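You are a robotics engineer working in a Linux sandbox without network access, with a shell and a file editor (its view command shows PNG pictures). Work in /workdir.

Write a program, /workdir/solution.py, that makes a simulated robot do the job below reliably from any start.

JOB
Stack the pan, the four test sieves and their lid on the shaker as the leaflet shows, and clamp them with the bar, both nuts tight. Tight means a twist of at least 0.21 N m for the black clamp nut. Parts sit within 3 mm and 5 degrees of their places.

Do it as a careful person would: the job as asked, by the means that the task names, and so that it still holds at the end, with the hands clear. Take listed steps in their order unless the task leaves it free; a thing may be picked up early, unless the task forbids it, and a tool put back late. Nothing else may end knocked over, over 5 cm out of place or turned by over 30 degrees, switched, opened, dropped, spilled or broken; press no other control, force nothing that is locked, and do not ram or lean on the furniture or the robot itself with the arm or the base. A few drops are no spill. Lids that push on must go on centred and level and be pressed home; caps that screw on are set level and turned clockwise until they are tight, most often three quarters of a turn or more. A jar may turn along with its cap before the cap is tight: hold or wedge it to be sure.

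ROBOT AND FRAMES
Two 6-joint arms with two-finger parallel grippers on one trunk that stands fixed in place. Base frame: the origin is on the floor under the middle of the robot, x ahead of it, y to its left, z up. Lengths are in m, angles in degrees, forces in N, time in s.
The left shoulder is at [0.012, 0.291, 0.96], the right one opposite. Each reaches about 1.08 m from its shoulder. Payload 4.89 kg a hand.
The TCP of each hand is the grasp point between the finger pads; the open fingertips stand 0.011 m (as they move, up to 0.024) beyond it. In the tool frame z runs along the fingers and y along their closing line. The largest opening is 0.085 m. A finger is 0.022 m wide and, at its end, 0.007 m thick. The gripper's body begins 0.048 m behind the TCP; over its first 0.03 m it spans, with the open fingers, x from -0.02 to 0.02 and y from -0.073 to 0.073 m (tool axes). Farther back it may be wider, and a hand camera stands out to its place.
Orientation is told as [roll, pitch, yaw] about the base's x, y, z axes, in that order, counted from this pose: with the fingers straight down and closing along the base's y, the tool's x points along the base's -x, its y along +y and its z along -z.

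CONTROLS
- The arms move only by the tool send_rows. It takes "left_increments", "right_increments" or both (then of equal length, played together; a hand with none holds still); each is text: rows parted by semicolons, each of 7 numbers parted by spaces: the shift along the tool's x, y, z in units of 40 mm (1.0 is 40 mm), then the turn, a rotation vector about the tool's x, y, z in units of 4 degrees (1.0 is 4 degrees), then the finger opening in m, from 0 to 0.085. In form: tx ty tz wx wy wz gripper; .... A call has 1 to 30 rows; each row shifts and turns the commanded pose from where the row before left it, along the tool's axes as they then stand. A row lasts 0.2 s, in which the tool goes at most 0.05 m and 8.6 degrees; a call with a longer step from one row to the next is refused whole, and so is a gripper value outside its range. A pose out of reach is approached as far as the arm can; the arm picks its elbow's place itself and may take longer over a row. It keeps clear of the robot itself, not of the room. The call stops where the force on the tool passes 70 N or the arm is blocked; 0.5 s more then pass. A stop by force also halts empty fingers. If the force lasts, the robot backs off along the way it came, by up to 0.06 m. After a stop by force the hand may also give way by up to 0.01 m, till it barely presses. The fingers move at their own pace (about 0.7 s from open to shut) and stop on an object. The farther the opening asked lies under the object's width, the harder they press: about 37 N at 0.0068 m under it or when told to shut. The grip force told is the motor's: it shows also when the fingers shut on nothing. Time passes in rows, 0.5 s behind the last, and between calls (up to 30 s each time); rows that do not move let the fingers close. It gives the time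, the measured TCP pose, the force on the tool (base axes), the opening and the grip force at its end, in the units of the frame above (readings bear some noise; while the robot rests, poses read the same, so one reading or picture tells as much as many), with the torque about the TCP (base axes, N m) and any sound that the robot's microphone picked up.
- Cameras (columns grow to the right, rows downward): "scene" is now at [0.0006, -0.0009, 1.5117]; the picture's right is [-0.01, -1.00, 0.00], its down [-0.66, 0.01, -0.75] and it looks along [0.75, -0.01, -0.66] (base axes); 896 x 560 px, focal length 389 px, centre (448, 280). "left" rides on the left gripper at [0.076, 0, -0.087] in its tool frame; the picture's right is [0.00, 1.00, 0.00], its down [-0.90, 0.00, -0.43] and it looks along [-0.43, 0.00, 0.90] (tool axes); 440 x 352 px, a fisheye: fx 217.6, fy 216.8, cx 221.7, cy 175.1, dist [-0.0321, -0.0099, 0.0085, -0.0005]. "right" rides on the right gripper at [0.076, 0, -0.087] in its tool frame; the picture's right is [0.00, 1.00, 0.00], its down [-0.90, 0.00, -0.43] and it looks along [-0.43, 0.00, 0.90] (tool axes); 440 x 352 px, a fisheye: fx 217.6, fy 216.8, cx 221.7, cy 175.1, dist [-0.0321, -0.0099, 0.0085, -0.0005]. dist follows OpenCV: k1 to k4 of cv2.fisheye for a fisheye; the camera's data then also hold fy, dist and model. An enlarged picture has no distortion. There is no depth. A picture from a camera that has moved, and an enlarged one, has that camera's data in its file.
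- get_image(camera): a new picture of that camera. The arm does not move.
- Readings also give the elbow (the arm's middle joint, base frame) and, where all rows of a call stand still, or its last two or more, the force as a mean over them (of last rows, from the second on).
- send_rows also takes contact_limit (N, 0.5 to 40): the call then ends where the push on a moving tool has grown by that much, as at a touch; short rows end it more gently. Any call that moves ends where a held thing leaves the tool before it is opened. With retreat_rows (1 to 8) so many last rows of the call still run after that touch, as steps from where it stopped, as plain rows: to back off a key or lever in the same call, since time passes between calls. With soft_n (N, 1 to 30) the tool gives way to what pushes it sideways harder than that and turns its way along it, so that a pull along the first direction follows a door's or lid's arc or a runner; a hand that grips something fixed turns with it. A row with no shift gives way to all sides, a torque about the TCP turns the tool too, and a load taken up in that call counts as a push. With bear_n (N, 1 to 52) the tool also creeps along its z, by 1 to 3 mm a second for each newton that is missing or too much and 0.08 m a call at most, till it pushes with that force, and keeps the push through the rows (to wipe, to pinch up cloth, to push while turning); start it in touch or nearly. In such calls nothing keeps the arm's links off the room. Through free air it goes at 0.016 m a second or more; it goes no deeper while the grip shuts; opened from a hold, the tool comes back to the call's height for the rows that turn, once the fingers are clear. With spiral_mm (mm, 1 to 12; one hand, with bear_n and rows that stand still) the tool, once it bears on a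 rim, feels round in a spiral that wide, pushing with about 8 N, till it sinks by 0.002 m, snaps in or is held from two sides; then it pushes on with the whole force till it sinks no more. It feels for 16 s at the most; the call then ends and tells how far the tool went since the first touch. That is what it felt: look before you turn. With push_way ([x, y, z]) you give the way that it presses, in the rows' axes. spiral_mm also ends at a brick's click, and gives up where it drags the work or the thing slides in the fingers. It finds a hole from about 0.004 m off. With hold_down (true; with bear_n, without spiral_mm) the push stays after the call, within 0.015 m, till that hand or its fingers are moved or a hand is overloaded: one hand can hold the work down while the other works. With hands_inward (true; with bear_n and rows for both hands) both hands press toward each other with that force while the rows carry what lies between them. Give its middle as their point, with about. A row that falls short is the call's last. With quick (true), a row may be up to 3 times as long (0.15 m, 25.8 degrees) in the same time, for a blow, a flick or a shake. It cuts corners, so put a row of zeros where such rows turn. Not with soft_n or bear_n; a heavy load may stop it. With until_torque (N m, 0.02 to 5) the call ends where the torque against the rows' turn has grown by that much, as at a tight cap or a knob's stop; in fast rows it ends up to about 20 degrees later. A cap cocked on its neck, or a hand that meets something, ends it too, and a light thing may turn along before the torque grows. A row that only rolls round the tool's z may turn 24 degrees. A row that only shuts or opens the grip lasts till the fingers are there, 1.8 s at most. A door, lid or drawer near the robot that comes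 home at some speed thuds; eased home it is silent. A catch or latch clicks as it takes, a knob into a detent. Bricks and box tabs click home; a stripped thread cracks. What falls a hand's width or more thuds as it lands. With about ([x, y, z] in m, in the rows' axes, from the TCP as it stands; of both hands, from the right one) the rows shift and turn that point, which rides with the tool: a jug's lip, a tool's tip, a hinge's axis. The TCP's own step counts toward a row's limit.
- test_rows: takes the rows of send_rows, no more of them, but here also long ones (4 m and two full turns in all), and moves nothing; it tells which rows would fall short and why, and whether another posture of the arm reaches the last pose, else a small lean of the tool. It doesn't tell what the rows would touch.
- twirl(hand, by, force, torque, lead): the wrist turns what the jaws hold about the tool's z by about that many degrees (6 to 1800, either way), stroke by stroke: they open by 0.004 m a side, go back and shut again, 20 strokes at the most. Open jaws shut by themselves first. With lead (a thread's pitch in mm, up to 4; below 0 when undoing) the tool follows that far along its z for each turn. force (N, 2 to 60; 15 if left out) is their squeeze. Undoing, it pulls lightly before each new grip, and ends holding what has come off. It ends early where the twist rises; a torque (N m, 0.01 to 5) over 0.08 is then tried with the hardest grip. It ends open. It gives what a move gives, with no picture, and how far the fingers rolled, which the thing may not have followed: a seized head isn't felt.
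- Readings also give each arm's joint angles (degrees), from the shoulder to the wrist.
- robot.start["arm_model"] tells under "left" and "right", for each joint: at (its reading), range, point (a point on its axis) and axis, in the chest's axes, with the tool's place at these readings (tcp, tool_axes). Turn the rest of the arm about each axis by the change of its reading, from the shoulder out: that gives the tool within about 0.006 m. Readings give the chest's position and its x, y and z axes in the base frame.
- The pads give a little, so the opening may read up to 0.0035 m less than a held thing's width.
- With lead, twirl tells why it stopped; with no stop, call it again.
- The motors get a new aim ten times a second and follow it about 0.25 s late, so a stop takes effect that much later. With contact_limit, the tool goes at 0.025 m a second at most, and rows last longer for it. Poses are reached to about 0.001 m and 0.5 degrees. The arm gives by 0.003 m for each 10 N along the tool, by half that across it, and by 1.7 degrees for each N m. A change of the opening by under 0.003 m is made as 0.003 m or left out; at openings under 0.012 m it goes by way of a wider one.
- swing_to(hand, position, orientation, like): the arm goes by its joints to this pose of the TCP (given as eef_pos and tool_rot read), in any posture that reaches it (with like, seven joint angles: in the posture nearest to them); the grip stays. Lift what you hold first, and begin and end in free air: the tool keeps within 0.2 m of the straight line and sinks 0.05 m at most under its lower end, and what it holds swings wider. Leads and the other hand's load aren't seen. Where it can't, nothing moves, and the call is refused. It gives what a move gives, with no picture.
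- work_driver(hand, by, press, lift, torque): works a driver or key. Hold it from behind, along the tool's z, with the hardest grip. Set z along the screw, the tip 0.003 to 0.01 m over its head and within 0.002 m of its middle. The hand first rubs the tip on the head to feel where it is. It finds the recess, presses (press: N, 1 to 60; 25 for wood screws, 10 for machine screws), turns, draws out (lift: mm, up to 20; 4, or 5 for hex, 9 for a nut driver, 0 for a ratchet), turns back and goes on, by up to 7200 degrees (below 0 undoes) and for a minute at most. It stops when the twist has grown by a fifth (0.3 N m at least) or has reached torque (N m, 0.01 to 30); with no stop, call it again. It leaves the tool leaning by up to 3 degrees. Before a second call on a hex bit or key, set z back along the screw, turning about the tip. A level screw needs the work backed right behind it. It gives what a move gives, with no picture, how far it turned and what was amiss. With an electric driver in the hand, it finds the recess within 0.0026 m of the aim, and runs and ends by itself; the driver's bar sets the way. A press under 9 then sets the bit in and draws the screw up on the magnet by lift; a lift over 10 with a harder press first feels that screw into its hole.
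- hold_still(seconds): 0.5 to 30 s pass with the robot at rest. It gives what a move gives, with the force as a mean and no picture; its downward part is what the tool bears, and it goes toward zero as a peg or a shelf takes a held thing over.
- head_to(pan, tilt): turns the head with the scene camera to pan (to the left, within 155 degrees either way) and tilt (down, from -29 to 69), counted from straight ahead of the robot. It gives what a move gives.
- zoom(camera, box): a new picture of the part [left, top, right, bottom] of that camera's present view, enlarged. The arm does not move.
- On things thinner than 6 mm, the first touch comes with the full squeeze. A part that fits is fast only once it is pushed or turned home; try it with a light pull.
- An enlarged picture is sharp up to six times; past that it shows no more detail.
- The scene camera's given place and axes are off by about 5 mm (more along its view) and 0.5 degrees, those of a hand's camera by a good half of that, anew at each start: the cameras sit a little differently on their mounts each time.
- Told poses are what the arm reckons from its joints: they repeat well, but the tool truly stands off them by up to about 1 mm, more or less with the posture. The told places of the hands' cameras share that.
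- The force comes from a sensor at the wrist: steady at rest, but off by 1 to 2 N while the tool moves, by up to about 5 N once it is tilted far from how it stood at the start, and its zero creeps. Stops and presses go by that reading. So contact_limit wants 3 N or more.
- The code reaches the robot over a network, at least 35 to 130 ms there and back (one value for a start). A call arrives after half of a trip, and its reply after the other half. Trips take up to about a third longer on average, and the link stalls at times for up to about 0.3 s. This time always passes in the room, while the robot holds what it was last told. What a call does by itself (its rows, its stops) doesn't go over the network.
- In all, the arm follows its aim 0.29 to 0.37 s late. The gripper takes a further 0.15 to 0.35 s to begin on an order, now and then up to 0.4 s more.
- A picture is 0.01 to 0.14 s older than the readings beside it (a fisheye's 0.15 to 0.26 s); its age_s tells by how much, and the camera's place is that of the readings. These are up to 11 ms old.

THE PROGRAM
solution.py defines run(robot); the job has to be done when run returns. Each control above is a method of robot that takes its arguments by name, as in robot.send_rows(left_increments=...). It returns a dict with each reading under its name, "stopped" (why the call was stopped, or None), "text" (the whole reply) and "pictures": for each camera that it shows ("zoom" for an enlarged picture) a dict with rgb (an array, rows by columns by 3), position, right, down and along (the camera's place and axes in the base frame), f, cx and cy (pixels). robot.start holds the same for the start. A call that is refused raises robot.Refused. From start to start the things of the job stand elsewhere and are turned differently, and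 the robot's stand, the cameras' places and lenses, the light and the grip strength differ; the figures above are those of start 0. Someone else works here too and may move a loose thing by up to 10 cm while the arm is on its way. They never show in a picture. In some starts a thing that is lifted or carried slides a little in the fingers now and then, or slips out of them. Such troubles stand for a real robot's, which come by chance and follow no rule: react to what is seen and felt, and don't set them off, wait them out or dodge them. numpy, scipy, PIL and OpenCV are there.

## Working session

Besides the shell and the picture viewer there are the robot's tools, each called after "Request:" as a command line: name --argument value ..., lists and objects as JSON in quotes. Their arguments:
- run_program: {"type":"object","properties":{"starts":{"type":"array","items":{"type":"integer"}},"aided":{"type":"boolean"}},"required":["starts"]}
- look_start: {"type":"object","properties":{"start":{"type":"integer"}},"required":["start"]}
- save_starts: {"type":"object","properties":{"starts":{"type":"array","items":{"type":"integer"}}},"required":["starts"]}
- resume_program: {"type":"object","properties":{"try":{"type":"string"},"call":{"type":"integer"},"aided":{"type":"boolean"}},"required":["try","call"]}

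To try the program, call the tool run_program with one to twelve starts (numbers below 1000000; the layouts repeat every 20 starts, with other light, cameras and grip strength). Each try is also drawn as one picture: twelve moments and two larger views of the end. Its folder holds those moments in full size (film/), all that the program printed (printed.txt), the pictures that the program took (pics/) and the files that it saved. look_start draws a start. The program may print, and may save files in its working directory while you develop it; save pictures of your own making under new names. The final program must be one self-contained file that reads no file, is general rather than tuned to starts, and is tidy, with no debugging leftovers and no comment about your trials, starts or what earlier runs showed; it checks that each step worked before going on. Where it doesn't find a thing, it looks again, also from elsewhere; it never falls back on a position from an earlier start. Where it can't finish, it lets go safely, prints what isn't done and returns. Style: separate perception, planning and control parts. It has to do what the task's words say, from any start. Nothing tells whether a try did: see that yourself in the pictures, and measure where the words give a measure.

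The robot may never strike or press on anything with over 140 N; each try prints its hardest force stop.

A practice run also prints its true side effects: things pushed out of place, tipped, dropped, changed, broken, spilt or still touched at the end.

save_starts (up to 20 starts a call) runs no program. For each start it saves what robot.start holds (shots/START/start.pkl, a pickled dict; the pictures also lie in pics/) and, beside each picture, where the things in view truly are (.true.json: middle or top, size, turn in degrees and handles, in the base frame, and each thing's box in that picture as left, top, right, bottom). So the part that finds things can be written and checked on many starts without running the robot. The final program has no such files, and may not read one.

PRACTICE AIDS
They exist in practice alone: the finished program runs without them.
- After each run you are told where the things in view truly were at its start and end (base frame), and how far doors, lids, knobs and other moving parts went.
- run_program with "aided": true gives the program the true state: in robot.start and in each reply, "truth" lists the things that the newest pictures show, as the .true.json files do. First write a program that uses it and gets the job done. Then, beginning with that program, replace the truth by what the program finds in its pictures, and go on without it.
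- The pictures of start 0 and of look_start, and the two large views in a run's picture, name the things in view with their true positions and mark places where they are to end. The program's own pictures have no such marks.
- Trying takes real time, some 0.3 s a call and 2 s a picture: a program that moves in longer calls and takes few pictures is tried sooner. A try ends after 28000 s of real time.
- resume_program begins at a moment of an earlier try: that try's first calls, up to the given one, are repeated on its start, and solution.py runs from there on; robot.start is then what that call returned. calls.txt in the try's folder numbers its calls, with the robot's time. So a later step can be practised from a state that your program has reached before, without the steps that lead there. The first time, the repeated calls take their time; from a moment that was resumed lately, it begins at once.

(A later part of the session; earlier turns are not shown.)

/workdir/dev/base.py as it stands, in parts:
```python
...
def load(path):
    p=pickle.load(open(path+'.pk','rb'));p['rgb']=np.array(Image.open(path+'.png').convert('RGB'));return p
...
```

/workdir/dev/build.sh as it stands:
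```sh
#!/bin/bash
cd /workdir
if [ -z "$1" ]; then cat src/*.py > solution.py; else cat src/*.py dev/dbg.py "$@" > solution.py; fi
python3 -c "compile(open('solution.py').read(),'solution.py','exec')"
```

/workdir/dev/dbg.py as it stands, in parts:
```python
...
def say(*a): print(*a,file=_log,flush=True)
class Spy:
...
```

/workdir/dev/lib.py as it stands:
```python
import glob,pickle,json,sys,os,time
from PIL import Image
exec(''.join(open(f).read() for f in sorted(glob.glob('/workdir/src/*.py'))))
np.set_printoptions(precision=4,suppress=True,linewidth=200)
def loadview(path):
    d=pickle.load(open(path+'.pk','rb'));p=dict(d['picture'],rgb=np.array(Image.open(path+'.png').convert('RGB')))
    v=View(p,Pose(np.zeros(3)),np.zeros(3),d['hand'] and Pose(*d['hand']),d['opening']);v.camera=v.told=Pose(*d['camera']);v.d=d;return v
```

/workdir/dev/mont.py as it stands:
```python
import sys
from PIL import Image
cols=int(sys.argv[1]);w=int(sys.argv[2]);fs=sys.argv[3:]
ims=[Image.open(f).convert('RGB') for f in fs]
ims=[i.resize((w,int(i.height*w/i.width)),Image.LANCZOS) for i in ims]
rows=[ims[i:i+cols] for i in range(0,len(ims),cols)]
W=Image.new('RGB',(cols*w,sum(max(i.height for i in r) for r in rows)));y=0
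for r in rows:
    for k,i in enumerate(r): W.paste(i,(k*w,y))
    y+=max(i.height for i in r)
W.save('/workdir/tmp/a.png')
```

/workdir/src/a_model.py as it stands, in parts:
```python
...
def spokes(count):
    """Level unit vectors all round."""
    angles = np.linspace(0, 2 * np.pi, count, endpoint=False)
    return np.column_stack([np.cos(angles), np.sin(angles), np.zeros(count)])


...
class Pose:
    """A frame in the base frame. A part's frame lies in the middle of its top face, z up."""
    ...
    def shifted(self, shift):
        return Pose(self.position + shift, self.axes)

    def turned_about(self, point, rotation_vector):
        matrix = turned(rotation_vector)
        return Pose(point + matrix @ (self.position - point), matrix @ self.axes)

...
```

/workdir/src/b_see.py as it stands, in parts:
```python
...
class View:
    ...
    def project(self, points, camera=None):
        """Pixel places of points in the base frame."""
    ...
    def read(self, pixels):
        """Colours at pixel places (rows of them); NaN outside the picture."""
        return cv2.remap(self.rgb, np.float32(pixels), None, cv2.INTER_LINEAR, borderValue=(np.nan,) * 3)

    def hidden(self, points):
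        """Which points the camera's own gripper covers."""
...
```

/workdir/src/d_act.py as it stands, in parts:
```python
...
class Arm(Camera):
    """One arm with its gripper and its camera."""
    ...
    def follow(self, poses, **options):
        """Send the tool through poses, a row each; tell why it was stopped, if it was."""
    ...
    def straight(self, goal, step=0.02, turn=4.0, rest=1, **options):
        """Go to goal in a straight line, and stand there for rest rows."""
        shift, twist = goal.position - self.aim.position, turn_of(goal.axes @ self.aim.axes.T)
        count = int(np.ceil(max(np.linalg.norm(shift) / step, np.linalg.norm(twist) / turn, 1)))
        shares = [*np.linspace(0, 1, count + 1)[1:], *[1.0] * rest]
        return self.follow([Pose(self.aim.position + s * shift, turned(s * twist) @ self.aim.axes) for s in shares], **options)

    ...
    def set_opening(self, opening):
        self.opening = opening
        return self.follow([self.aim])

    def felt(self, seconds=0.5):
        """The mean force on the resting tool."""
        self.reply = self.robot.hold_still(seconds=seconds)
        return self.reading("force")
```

```bash
cd /workdir; d=$(ls -d runs/*_start0 | tail -1); grep -v '^ #' $d/log.txt | sed "s/'size.*'yaw/yaw/" | cut -c1-200; grep 'stop' $d/log.txt | cut -c1-190
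```

```text
left [0.8747 0.0517 0.7925] 0.03717637473674237 [-0.0029  0.0014 -0.0049] [-0.1907 -0.1156  0.0999] 0.8096740273396424
right [0.8747 0.0492 0.7939] 0.19209745541913514 [-0.0001  0.0008 -0.0025] [ 0.2291  0.079  -0.3032] 0.7989473684210526
pan right cost 0.76 [  0.    5.  -82.5] [  0.    5.  -82.5] t 0.2
truth [{'name': 'steel catch pan', 'centre': [0.873, 0.049, 0.828], yaw': -88.0, 'tilt': 0, 'foot_top_z': [0.811, 0.844]}] [0.8738 0.0515 0.8429]
seated at [ 0.0003 -0.      0.0323]
truth [{'name': 'steel catch pan', 'centre': [0.874, 0.049, 0.81], yaw': -88.0, 'tilt': 0, 'foot_top_z': [0.794, 0.826]}]
blue left cost 0.76 [ 0.   5.  82.5] [ 0.   5.  82.5] t 0.1
truth [{'name': 'blue test sieve', 'centre': [0.874, 0.051, 0.854], yaw': -91.0, 'tilt': 1, 'foot_top_z': [0.837, 0.871]}] [0.8749 0.052  0.8705]
seated at [-0.0002 -0.0008  0.0586]
truth [{'name': 'blue test sieve', 'centre': [0.874, 0.049, 0.835], yaw': -91.0, 'tilt': 0, 'foot_top_z': [0.819, 0.851]}]
green right cost 1.03 [  0.   10.  -97.5] [  0.   10.  -97.5] t 0.2
truth [{'name': 'green test sieve', 'centre': [0.875, 0.049, 0.879], yaw': -99.0, 'tilt': 0, 'foot_top_z': [0.863, 0.895]}] [0.8743 0.0509 0.8932]
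seated at [0.0002 0.0003 0.0821]
truth [{'name': 'green test sieve', 'centre': [0.875, 0.049, 0.86], yaw': -99.0, 'tilt': 0, 'foot_top_z': [0.844, 0.876]}]
yellow left cost 0.76 [ 0.   5.  52.5] [ 0.   5.  52.5] t 0.1
truth [{'name': 'yellow test sieve', 'centre': [0.874, 0.053, 0.901], yaw': -99.0, 'tilt': 1, 'foot_top_z': [0.884, 0.918]}] [0.8752 0.0527 0.9179]
seated at [-0.0002  0.0005  0.1158]
truth [{'name': 'yellow test sieve', 'centre': [0.873, 0.052, 0.888], yaw': -99.0, 'tilt': 6, 'foot_top_z': [0.864, 0.912]}]
red left cost 0.76 [ 0.  5. 45.] [ 0.  5. 45.] t 0.1
truth [{'name': 'red test sieve', 'centre': [0.873, 0.051, 0.93], yaw': -98.0, 'tilt': 1, 'foot_top_z': [0.913, 0.947]}] [0.8739 0.0523 0.9455]
seated at [-0.0005 -0.0001  0.1427]
truth [{'name': 'red test sieve', 'centre': [0.873, 0.051, 0.913], yaw': -99.0, 'tilt': 6, 'foot_top_z': [0.889, 0.937]}]
lid right cost 1.78 [  0.  -20.    7.5] [  0.  -20.    7.5] t 0.1
truth [{'name': 'sieve lid', 'centre': [0.875, 0.05, 0.956], yaw': -74.0, 'tilt': 0, 'foot_top_z': [0.939, 0.973]}] [0.8752 0.0519 0.9478]
seated at [-0.0002  0.0004  0.1439]
truth [{'name': 'sieve lid', 'centre': [0.875, 0.049, 0.939], yaw': -75.0, 'tilt': 6, 'foot_top_z': [0.915, 0.963]}]
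bar left cost 2.08 [ 0. 20. 73.] [ 0.     20.     90.0372] t 0.1
truth [{'name': 'clamp bar', 'centre': [0.874, 0.051, 0.974], yaw': -107.0, 'tilt': 0, 'foot_top_z': [0.74, 0.753]}] [0.8753 0.0509 0.9794]
seated at [ 0.0006 -0.0004  0.1735]
truth [{'name': 'clamp bar', 'centre': [0.875, 0.05, 0.939], yaw': -107.0, 'tilt': 0, 'foot_top_z': [0.74, 0.753]}]
nut 1 left cost 0.19 [  0.   -5.  -22.5] [  0.   -5.  -22.5] t 0.0
truth [{'name': 'black clamp nut', 'centre': [0.874, 0.126, 0.977], yaw': 26.0, 'tilt': 0, 'foot_top_z': [0.74, 0.757]}] [0.8738 0.1257 0.9853]
seated at [-0.0006  0.0738  0.1816]
 #32 75.8 send r n12 {'contact_limit': 4} [0.8246, 0.0405, 0.8328] [0.3, 4.7, -82.4] F [-0.4, 0.3, 0.3] T [-0.1, -0.03, 0.01] w 0.0038 33.9 stopped in row 12 (right hand): the force on the t
 #48 109.8 send l n12 {'contact_limit': 4} [0.8238, 0.0583, 0.8574] [-0.2, 5.0, 82.4] F [0.2, 0.2, 0.7] T [0.02, -0.01, 0.0] w 0.0038 33.3 stopped in row 11 (left hand): the force on the too
 #64 142.2 send r n12 {'contact_limit': 4} [0.8248, 0.0527, 0.8832] [-0.1, 10.0, -97.3] F [-0.1, 0.3, 0.0] T [0.02, -0.01, -0.05] w 0.0045 34.3 stopped in row 12 (right hand): the force on t
 #80 171.8 send l n12 {'contact_limit': 4} [0.8342, 0.0849, 0.9145] [0.1, 4.9, 52.5] F [0.2, 0.2, 0.9] T [0.09, 0.0, 0.01] w 0.0038 33.5 stopped in row 6 (left hand): the force on the tool c
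 #95 196.4 send l n12 {'contact_limit': 4} [0.8392, 0.0874, 0.9405] [0.2, 5.3, 44.8] F [-0.4, 0.3, 0.9] T [0.05, 0.0, 0.01] w 0.0035 33.1 stopped in row 5 (left hand): the force on the tool 
 #111 229.6 send r n12 {'contact_limit': 4} [0.8684, 0.0495, 0.9656] [0.4, -20.0, 7.5] F [-0.7, -0.1, 0.2] T [0.02, -0.07, -0.06] w 0.0176 36.7 stopped in row 6 (right hand): the force on th
 #127 261.1 send l n26 {'contact_limit': 4} [0.874, 0.0582, 0.9799] [0.0, 19.8, 89.9] F [1.8, 0.6, -2.3] T [-0.08, 0.21, -0.03] w 0.0381 37.1 stopped in row 6 (left hand): the force on the t
 #142 285.9 send l n18 {'contact_limit': 4} [0.873, 0.1262, 0.9844] [0.0, -5.2, -22.7] F [0.4, -2.1, 0.9] T [-0.07, 0.03, 0.01] w 0.032 37.1 stopped in row 7 (left hand): the force on the to
```

```bash
cd /workdir; d=runs/007_start0; python3 dev/mont.py 6 320 $d/{pan,blu,yel,lid,bar,nut}_pre.png $d/{pan,blu,yel,lid,bar,nut}_held.png $d/{pan,blu,yel,lid,bar}_post.png $d/nut_on.png
```

```text
(no output)
```

View /workdir/tmp/a.png

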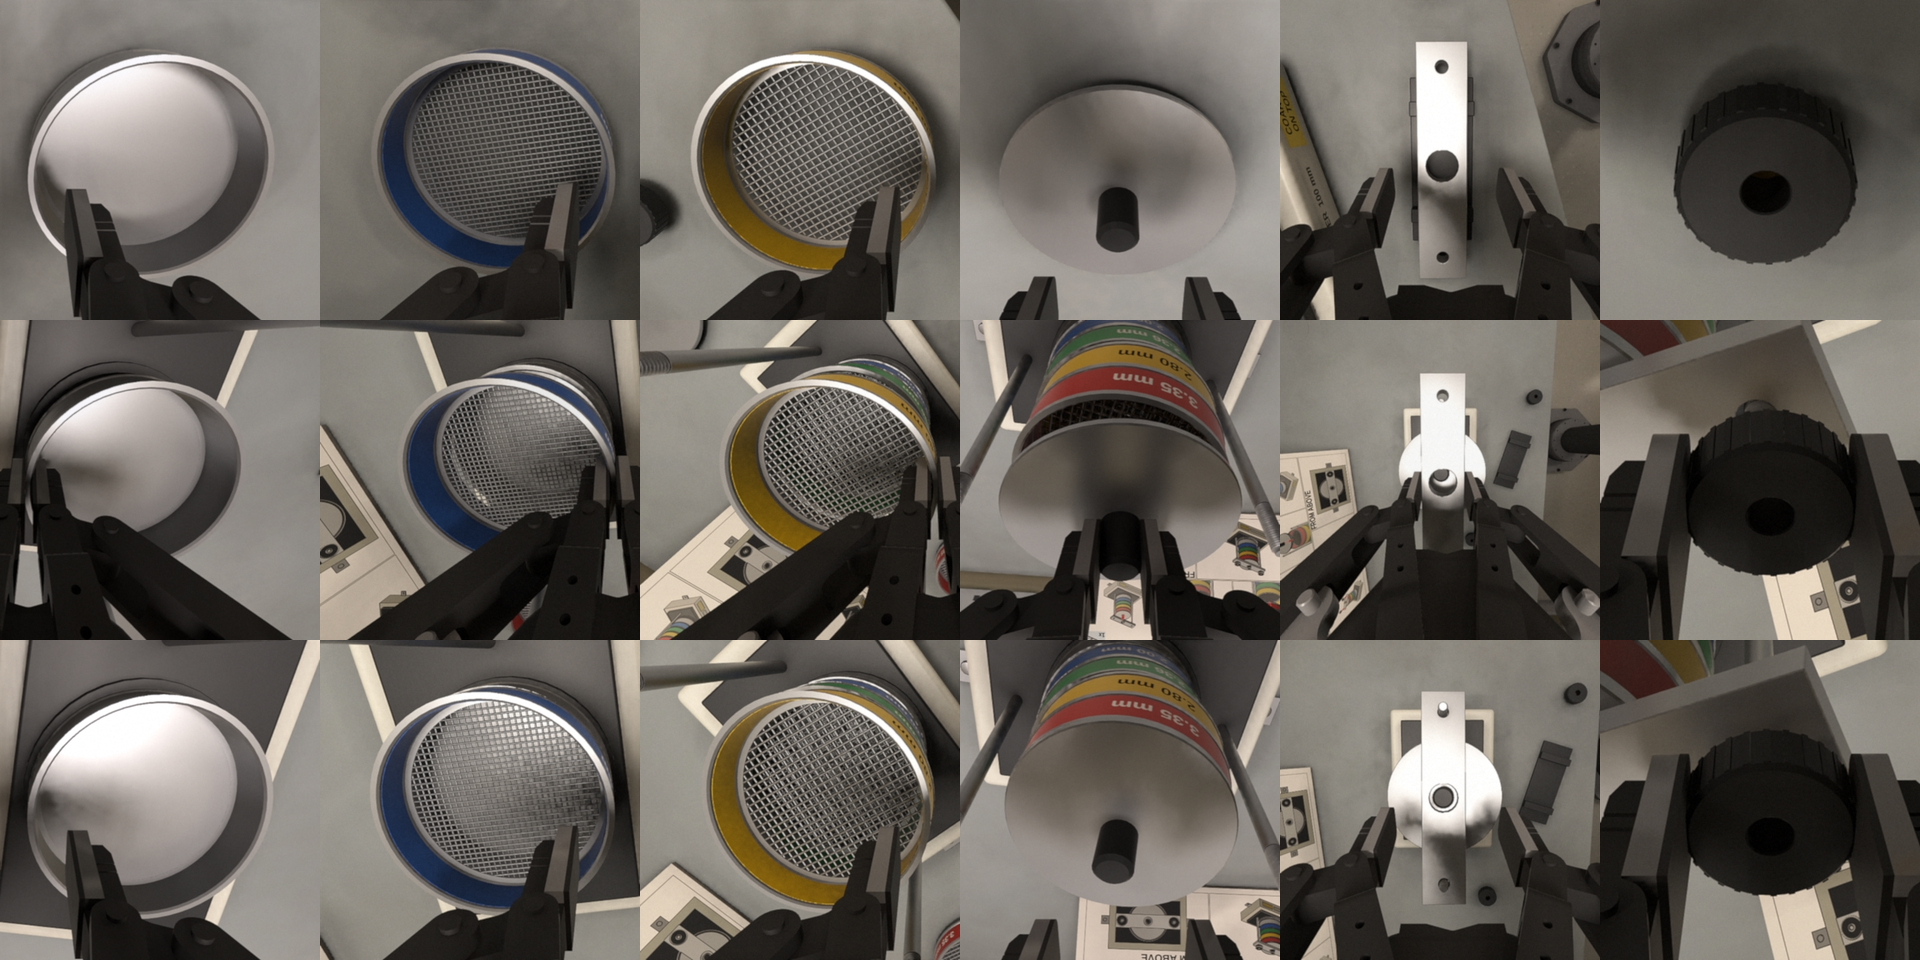

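```bash
cd /workdir; tail -4 runs/007_start0/calls.txt; cat > dev/e6.py <<'EOF'
def run(robot):
    robot.start.setdefault('pictures',{})
    st=_pk.load(open('/workdir/runs/007_start0/state.pk','rb'));robot.start['pictures']=robot.get_image(camera='left')['pictures']
    robot=Spy(robot);a=Arm(robot,'left');a.opening=0;robot.last='left'
    hold=Pose(*st['hold'])
    def tr():
        robot.get_image(camera='left');say('truth',[(t['centre'],t['yaw'],t['tilt'],t['foot_top_z']) for t in robot.truth if 'nut' in t['name'] and t['centre'][2]>.9])
    tr()
    a.straight(a.aim.shifted(np.array([0,0,.003])));a.straight(a.aim.shifted(np.array([0.0005,-.0013,0])))
    a.straight(a.aim.shifted(-.025*Z),step=.001,contact_limit=4);a.felt();tr()
    def stroke(deg,dz,**kw):
        c=(a.aim@hold).position;s=a.aim;n=int(abs(deg)/7.5)
        return a.follow([s.turned_about(c,deg*k/n*Z).shifted(dz*k/n*Z) for k in list(range(1,n+1))+[n]],**kw)
    a.straight(a.aim.shifted(-.001*Z));a.felt();tr()
    for i in range(8):
        stroke(-120,-.0005,until_torque=.15);tr()
        a.set_opening(.042);tr();stroke(120,0);a.set_opening(.028)
EOF
dev/build.sh dev/e6.py
```

```text
141 283.9 s send_rows
142 285.9 s send_rows
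143 287.0 s hold_still
144 287.1 s zoom
```

Request:
resume_program --try "007_start0" --call 143 --aided true

```text
start 0: the program ran to its end; ended at 388 s after 58 calls; force stops 0; side effects: sv nut0 is still touched; picture: runs/008_start0/film.png
truly, at the start (base frame, m): steel catch pan middle [0.812, -0.174, 0.756], turned -88.0 degrees; blue test sieve middle [0.943, 0.441, 0.756], turned -90.0 degrees; green test sieve middle [0.849, -0.339, 0.756], turned -100.0 degrees; yellow test sieve middle [0.695, 0.302, 0.756], turned -99.0 degrees; red test sieve middle [0.927, 0.305, 0.756], turned -97.0 degrees; sieve lid middle [0.994, -0.167, 0.757], turned -74.0 degrees; clamp bar middle [0.696, 0.059, 0.758], turned -107.0 degrees; black clamp nut middle [0.795, 0.263, 0.748], turned 6.0 degrees; black clamp nut middle [0.655, -0.09, 0.748], turned 26.0 degrees
truly, at the end (base frame, m): steel catch pan middle [0.874, 0.049, 0.81], turned -88.0 degrees; blue test sieve middle [0.875, 0.05, 0.835], turned -91.0 degrees; green test sieve middle [0.874, 0.051, 0.86], turned -100.0 degrees; yellow test sieve middle [0.873, 0.052, 0.888], turned -100.0 degrees; red test sieve middle [0.874, 0.051, 0.913], turned -99.0 degrees; sieve lid middle [0.875, 0.049, 0.939], turned -76.0 degrees; clamp bar middle [0.875, 0.05, 0.937], turned -90.0 degrees; black clamp nut middle [0.875, 0.123, 0.958], turned 112.0 degrees; black clamp nut middle [0.655, -0.09, 0.748], turned 26.0 degrees; bar rest middle [0.696, 0.059, 0.746], turned -107.0 degrees; leaflet middle [1.183, 0.246, 0.873], turned -86.0 degrees
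```

```bash
cd /workdir; d=$(ls -d runs/*_start0 | tail -1); cat $d/log.txt | cut -c1-220 | head -56
```

```text
truth [([0.875, 0.126, 0.966], 6.0, 0, [0.957, 0.974])]
 #2 288.2 send l n2  [0.8732, 0.1265, 0.987] [0.3, -4.5, -22.7] F [-0.1, 0.3, -0.1] T [-0.03, 0.01, 0.01] w 0.032 36.7 
 #3 289.5 send l n2  [0.8731, 0.1256, 0.9868] [0.3, -4.5, -22.7] F [0.1, -0.1, -0.4] T [0.04, 0.04, 0.01] w 0.032 36.4 
 #4 292.9 send l n27 {'contact_limit': 4} [0.873, 0.1253, 0.9779] [0.3, -4.5, -22.7] F [0.3, -0.7, 2.3] T [0.02, 0.01, 0.0] w 0.032 36.9 stopped in row 14 (left hand): the force on the tool changed by as much as was aske
 #5 293.9 hold l n1 {'seconds': 0.5} [0.873, 0.1254, 0.9779] [0.3, -4.5, -22.7] F [0.0, -0.7, 2.6] T [0.02, 0.0, 0.0] w 0.032 36.6 
truth [([0.875, 0.125, 0.959], 6.0, 0, [0.95, 0.967])]
 #7 295.1 send l n2  [0.873, 0.1254, 0.9777] [0.3, -4.5, -22.7] F [0.3, -0.1, 3.0] T [0.01, 0.02, 0.0] w 0.032 36.5 
 #8 296.2 hold l n1 {'seconds': 0.5} [0.873, 0.1254, 0.9777] [0.3, -4.5, -22.7] F [0.3, -0.3, 2.9] T [0.06, 0.02, 0.01] w 0.032 36.8 
truth [([0.875, 0.125, 0.958], 6.0, 0, [0.95, 0.967])]
 #10 300.4 send l n17 {'until_torque': 0.15} [0.8756, 0.1253, 0.9781] [0.4, -4.4, -142.9] F [0.8, 0.6, 2.0] T [-0.05, 0.0, 0.02] w 0.032 36.9 
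truth [([0.874, 0.124, 0.958], -114.0, 1, [0.95, 0.967])]
 #12 301.7 send l n1  [0.8757, 0.1244, 0.9769] [0.4, -4.4, -142.9] F [0.1, 0.4, 0.4] T [-0.04, 0.03, 0.01] w 0.0416 0.0 
truth [([0.875, 0.123, 0.958], -114.0, 6, [0.947, 0.969])]
 #14 305.9 send l n17  [0.8734, 0.1244, 0.9767] [0.2, -4.5, -22.9] F [0.1, 0.0, -0.1] T [0.01, 0.04, 0.0] w 0.0416 0.1 
 #15 307.2 send l n1  [0.8733, 0.1244, 0.9766] [0.2, -4.5, -22.9] F [-0.1, 0.1, 0.0] T [-0.01, 0.01, 0.01] w 0.0323 18.4 
 #16 311.3 send l n17 {'until_torque': 0.15} [0.8758, 0.125, 0.9777] [0.2, -4.3, -143.0] F [1.0, 2.2, 2.8] T [0.05, 0.06, 0.02] w 0.0323 17.6 
truth [([0.874, 0.123, 0.959], 126.0, 6, [0.949, 0.97])]
 #18 312.7 send l n1  [0.8758, 0.124, 0.9767] [0.6, -4.6, -143.1] F [0.0, 0.2, 0.3] T [-0.01, 0.02, 0.01] w 0.0422 0.0 
truth [([0.875, 0.123, 0.958], 126.0, 6, [0.947, 0.968])]
 #20 316.8 send l n17  [0.8738, 0.1239, 0.9771] [0.0, -4.8, -22.8] F [0.1, 0.2, -0.2] T [-0.01, 0.02, 0.0] w 0.0422 0.1 
 #21 318.1 send l n1  [0.8738, 0.124, 0.9771] [0.1, -4.8, -22.8] F [0.1, 0.1, -0.1] T [0.0, 0.03, 0.0] w 0.0323 18.0 
 #22 322.2 send l n17 {'until_torque': 0.15} [0.8757, 0.1247, 0.9775] [0.3, -4.5, -143.2] F [-3.0, 2.7, 3.5] T [0.08, 0.08, 0.02] w 0.0323 16.5 
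truth [([0.875, 0.123, 0.959], 6.0, 5, [0.949, 0.969])]
 #24 324.0 send l n1  [0.8756, 0.1248, 0.9776] [0.3, -4.6, -143.4] F [-0.3, 0.1, -0.3] T [-0.02, -0.02, 0.01] w 0.0422 0.1 
truth [([0.875, 0.123, 0.958], 5.0, 6, [0.947, 0.969])]
 #26 328.2 send l n17  [0.8736, 0.1229, 0.9768] [0.2, -4.6, -23.0] F [-0.1, 0.1, -0.3] T [-0.01, 0.01, 0.0] w 0.0422 0.1 
 #27 329.4 send l n1  [0.8741, 0.1237, 0.9769] [0.4, -4.5, -23.0] F [0.3, 2.9, 0.2] T [0.1, 0.05, 0.01] w 0.0323 17.3 
 #28 333.5 send l n17 {'until_torque': 0.15} [0.8751, 0.1238, 0.9779] [0.3, -4.4, -143.0] F [-3.1, 5.8, 1.5] T [0.18, 0.12, 0.01] w 0.032 17.1 
truth [([0.875, 0.123, 0.959], -117.0, 5, [0.949, 0.97])]
 #30 335.3 send l n1  [0.875, 0.1239, 0.9781] [0.3, -4.4, -143.1] F [0.3, 0.1, 0.0] T [-0.01, 0.03, 0.0] w 0.0419 0.1 
truth [([0.875, 0.123, 0.958], -119.0, 6, [0.947, 0.969])]
 #32 339.5 send l n17  [0.8742, 0.1221, 0.9769] [0.1, -4.7, -22.7] F [0.0, 0.0, -0.5] T [0.0, 0.01, 0.01] w 0.0419 0.1 
 #33 341.2 send l n1  [0.8747, 0.1233, 0.9772] [0.3, -4.8, -22.7] F [2.6, 2.0, -0.1] T [0.08, -0.04, 0.01] w 0.032 17.6 
 #34 345.9 send l n17 {'until_torque': 0.15} [0.8748, 0.1234, 0.9782] [-0.1, -4.4, -143.1] F [-6.1, 5.8, 2.6] T [0.18, 0.19, 0.01] w 0.0317 18.3 
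truth [([0.875, 0.123, 0.959], 118.0, 4, [0.949, 0.969])]
 #36 347.7 send l n1  [0.8747, 0.1235, 0.9782] [-0.1, -4.4, -143.2] F [-0.2, 0.0, 0.0] T [0.01, -0.01, 0.0] w 0.0416 0.0 
truth [([0.875, 0.123, 0.958], 117.0, 6, [0.948, 0.968])]
 #38 351.9 send l n17  [0.8742, 0.121, 0.9768] [0.1, -4.6, -23.0] F [0.3, -0.4, 0.1] T [0.07, 0.07, 0.02] w 0.0416 0.1 
 #39 353.1 send l n1  [0.8753, 0.1231, 0.9778] [0.6, -4.7, -22.9] F [1.8, 4.2, 1.5] T [0.15, -0.05, 0.01] w 0.0314 17.0 
 #40 358.0 send l n17 {'until_torque': 0.15} [0.8742, 0.1229, 0.9786] [-0.1, -4.5, -142.9] F [-8.8, 7.0, 5.1] T [0.28, 0.29, 0.03] w 0.0314 17.7 
truth [([0.875, 0.123, 0.959], -7.0, 4, [0.949, 0.969])]
 #42 359.6 send l n1  [0.8742, 0.1231, 0.9787] [-0.1, -4.5, -142.9] F [0.0, -0.4, 0.4] T [0.07, 0.02, 0.0] w 0.0422 0.1 
truth [([0.875, 0.123, 0.958], -7.0, 6, [0.947, 0.969])]
 #44 363.8 send l n17  [0.8743, 0.12, 0.9778] [0.2, -4.6, -23.0] F [0.0, -0.2, 0.2] T [0.03, 0.03, 0.0] w 0.0422 0.1 
 #45 365.1 send l n1  [0.8755, 0.1228, 0.9781] [0.9, -4.7, -22.8] F [1.7, 6.6, 1.4] T [0.16, -0.02, 0.0] w 0.0314 17.0 
 #46 369.2 send l n17 {'until_torque': 0.15} [0.8744, 0.1231, 0.9787] [-0.3, -4.9, -142.6] F [-8.7, 7.1, 2.4] T [0.26, 0.3, 0.05] w 0.0307 17.6 
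truth [([0.875, 0.123, 0.959], -127.0, 4, [0.949, 0.969])]
 #48 370.9 send l n1  [0.8744, 0.1233, 0.9781] [-0.3, -4.9, -142.5] F [0.0, 0.1, 0.0] T [-0.01, 0.02, 0.01] w 0.0422 0.1 
truth [([0.875, 0.123, 0.958], -127.0, 6, [0.947, 0.969])]
 #50 375.1 send l n17  [0.8745, 0.1189, 0.9774] [0.1, -4.6, -23.0] F [0.1, 0.0, -0.3] T [0.01, 0.02, 0.01] w 0.0422 0.0 
 #51 376.6 send l n1  [0.8761, 0.1225, 0.978] [0.9, -4.6, -22.9] F [0.9, 8.4, 1.5] T [0.23, -0.08, 0.01] w 0.0314 17.2 
 #52 380.7 send l n17 {'until_torque': 0.15} [0.8739, 0.1227, 0.9787] [-0.2, -4.7, -142.7] F [-10.2, 9.7, 2.5] T [0.25, 0.39, 0.05] w 0.0307 16.9 
truth [([0.875, 0.123, 0.959], 113.0, 4, [0.949, 0.968])]
 #54 382.5 send l n1  [0.8739, 0.1223, 0.978] [-0.3, -4.7, -142.7] F [0.3, -0.2, 0.1] T [0.03, 0.06, 0.01] w 0.0422 0.0 
truth [([0.875, 0.123, 0.958], 113.0, 6, [0.948, 0.968])]
 #56 386.6 send l n17  [0.8743, 0.1181, 0.9772] [0.0, -4.7, -22.8] F [0.2, 0.0, 0.1] T [0.01, 0.05, 0.01] w 0.0422 0.0 
```

```bash
cd /workdir
python3 - <<'EOF'
exec(open('dev/lib.py').read())
# unwrap rims: columns = angle, rows = radius (at rim height)
out=[]
for n in('pan_pre','pan_held','blu_pre','yel_held','gre_post','red_pre','lid_pre'):
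    v=loadview('runs/007_start0/'+n);c=v.d['true']
    r=np.linspace(.030,.066,100);P=c+r[:,None,None]*spokes(1200)[None]
    im=np.nan_to_num(cv2.remap(np.float32(v.picture['rgb']),np.float32(v.project(P)),None,cv2.INTER_CUBIC));im[v.hidden(P)]*=[1,.5,1]
    for rr in(.0495,.0525): im[np.argmin(abs(r-rr)),::8]=(255,0,0)
    out.append(np.clip(im,0,255))
Image.fromarray(np.uint8(np.vstack(out))).resize((1500,1050)).save('tmp/a.png')
EOF
```

```text
(no output)
```

View /workdir/tmp/a.png

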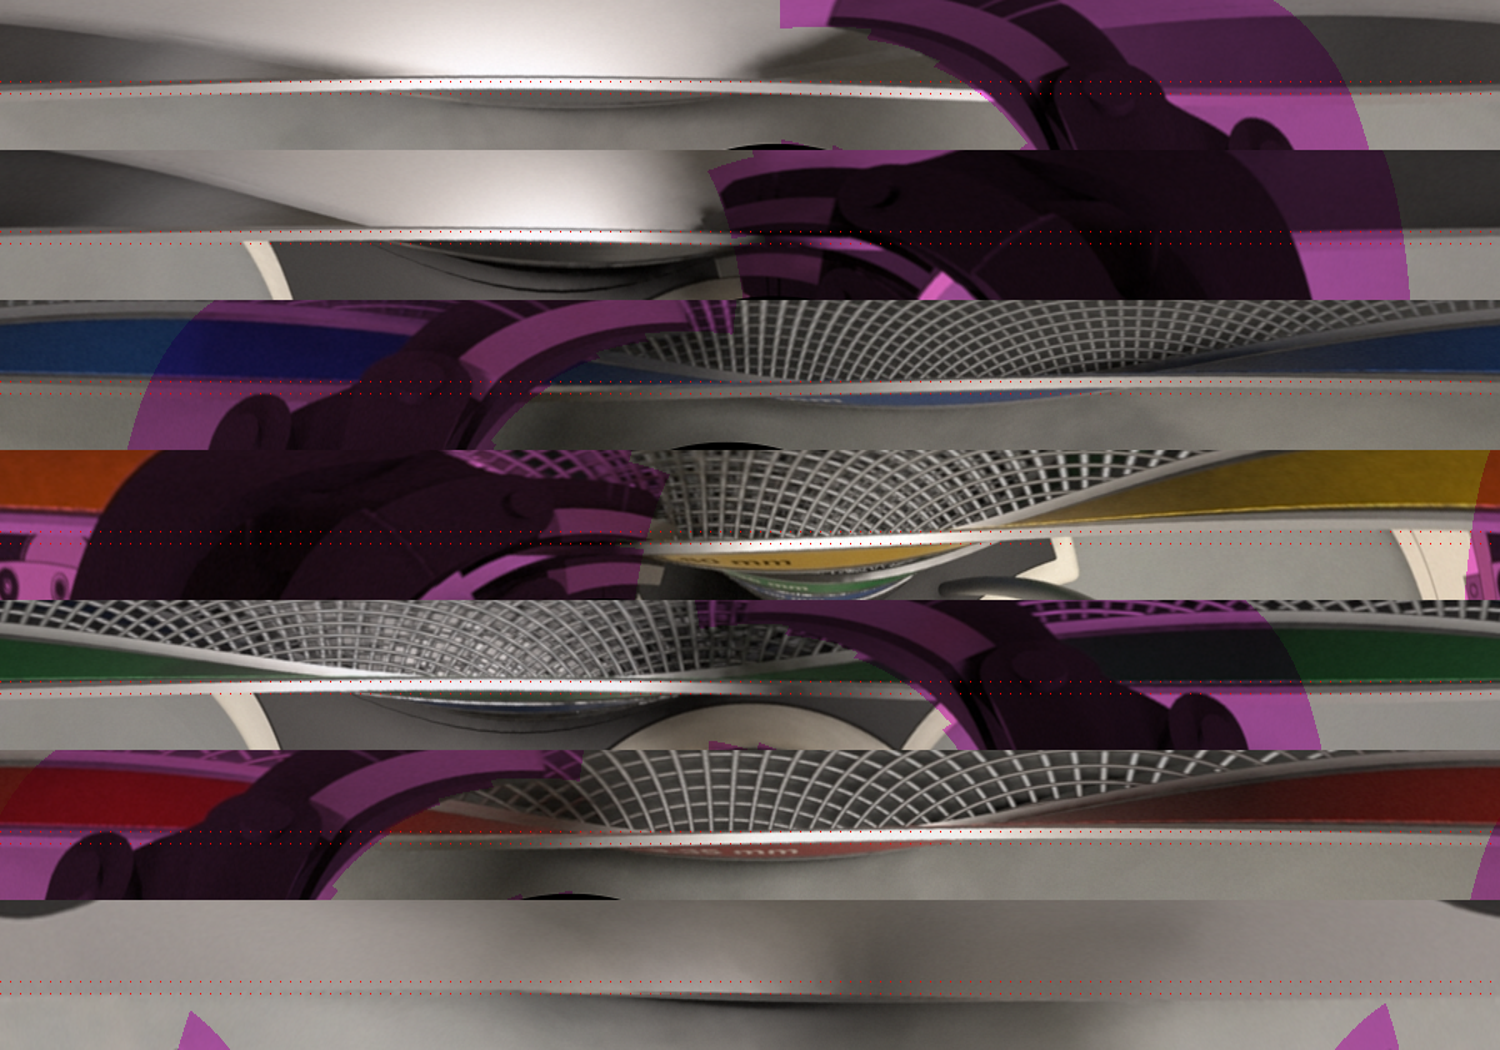

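```bash
cd /workdir; ls -la . src dev; wc -l src/* dev/*
```

```text
.:
total 72
drwxr-xr-x  9 agent agent  4096 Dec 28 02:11 .
drwxr-xr-x 22 root  root   4096 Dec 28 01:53 ..
drwxr-xr-x  2 agent agent  4096 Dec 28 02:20 dev
drwxr-xr-x  2 agent agent  4096 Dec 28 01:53 pics
drwxr-xr-x 18 agent agent  4096 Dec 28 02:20 runs
drwxr-xr-x 22 agent agent  4096 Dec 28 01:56 shots
-rw-r--r--  1 agent agent 32000 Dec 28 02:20 solution.py
drwxr-xr-x  2 agent agent  4096 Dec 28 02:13 src
drwxr-xr-x  3 agent agent  4096 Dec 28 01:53 start0
drwxr-xr-x  2 agent agent  4096 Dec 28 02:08 tmp

dev:
total 64
drwxr-xr-x 2 agent agent 4096 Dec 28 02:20 .
drwxr-xr-x 9 agent agent 4096 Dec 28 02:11 ..
-rw-r--r-- 1 agent agent 5352 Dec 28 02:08 ba.py
-rw-r--r-- 1 agent agent 4576 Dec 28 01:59 base.py
-rwxr-xr-x 1 agent agent  195 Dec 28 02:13 build.sh
-rw-r--r-- 1 agent agent 1913 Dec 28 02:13 dbg.py
-rw-r--r-- 1 agent agent  352 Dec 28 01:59 e2.py
-rw-r--r-- 1 agent agent 2001 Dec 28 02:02 e3.py
-rw-r--r-- 1 agent agent 1436 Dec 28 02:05 e4.py
-rw-r--r-- 1 agent agent 3905 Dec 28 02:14 e5.py
-rw-r--r-- 1 agent agent 1056 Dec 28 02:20 e6.py
-rw-r--r-- 1 agent agent  470 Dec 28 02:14 lib.py
-rw-r--r-- 1 agent agent  461 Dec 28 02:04 mont.py
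-rw-r--r-- 1 agent agent  689 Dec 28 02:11 t1.py

src:
total 44
drwxr-xr-x 2 agent agent  4096 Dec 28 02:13 .
drwxr-xr-x 9 agent agent  4096 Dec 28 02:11 ..
-rw-r--r-- 1 agent agent  3948 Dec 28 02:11 a_model.py
-rw-r--r-- 1 agent agent  8135 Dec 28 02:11 b_see.py
-rw-r--r-- 1 agent agent 12420 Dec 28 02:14 c_plan.py
-rw-r--r-- 1 agent agent  4528 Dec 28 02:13 d_act.py
  119 src/a_model.py
  166 src/b_see.py
  260 src/c_plan.py
  106 src/d_act.py
   88 dev/ba.py
   86 dev/base.py
    4 dev/build.sh
   32 dev/dbg.py
    8 dev/e2.py
   33 dev/e3.py
   28 dev/e4.py
   49 dev/e5.py
   17 dev/e6.py
    7 dev/lib.py
   11 dev/mont.py
   11 dev/t1.py
 1025 total
```

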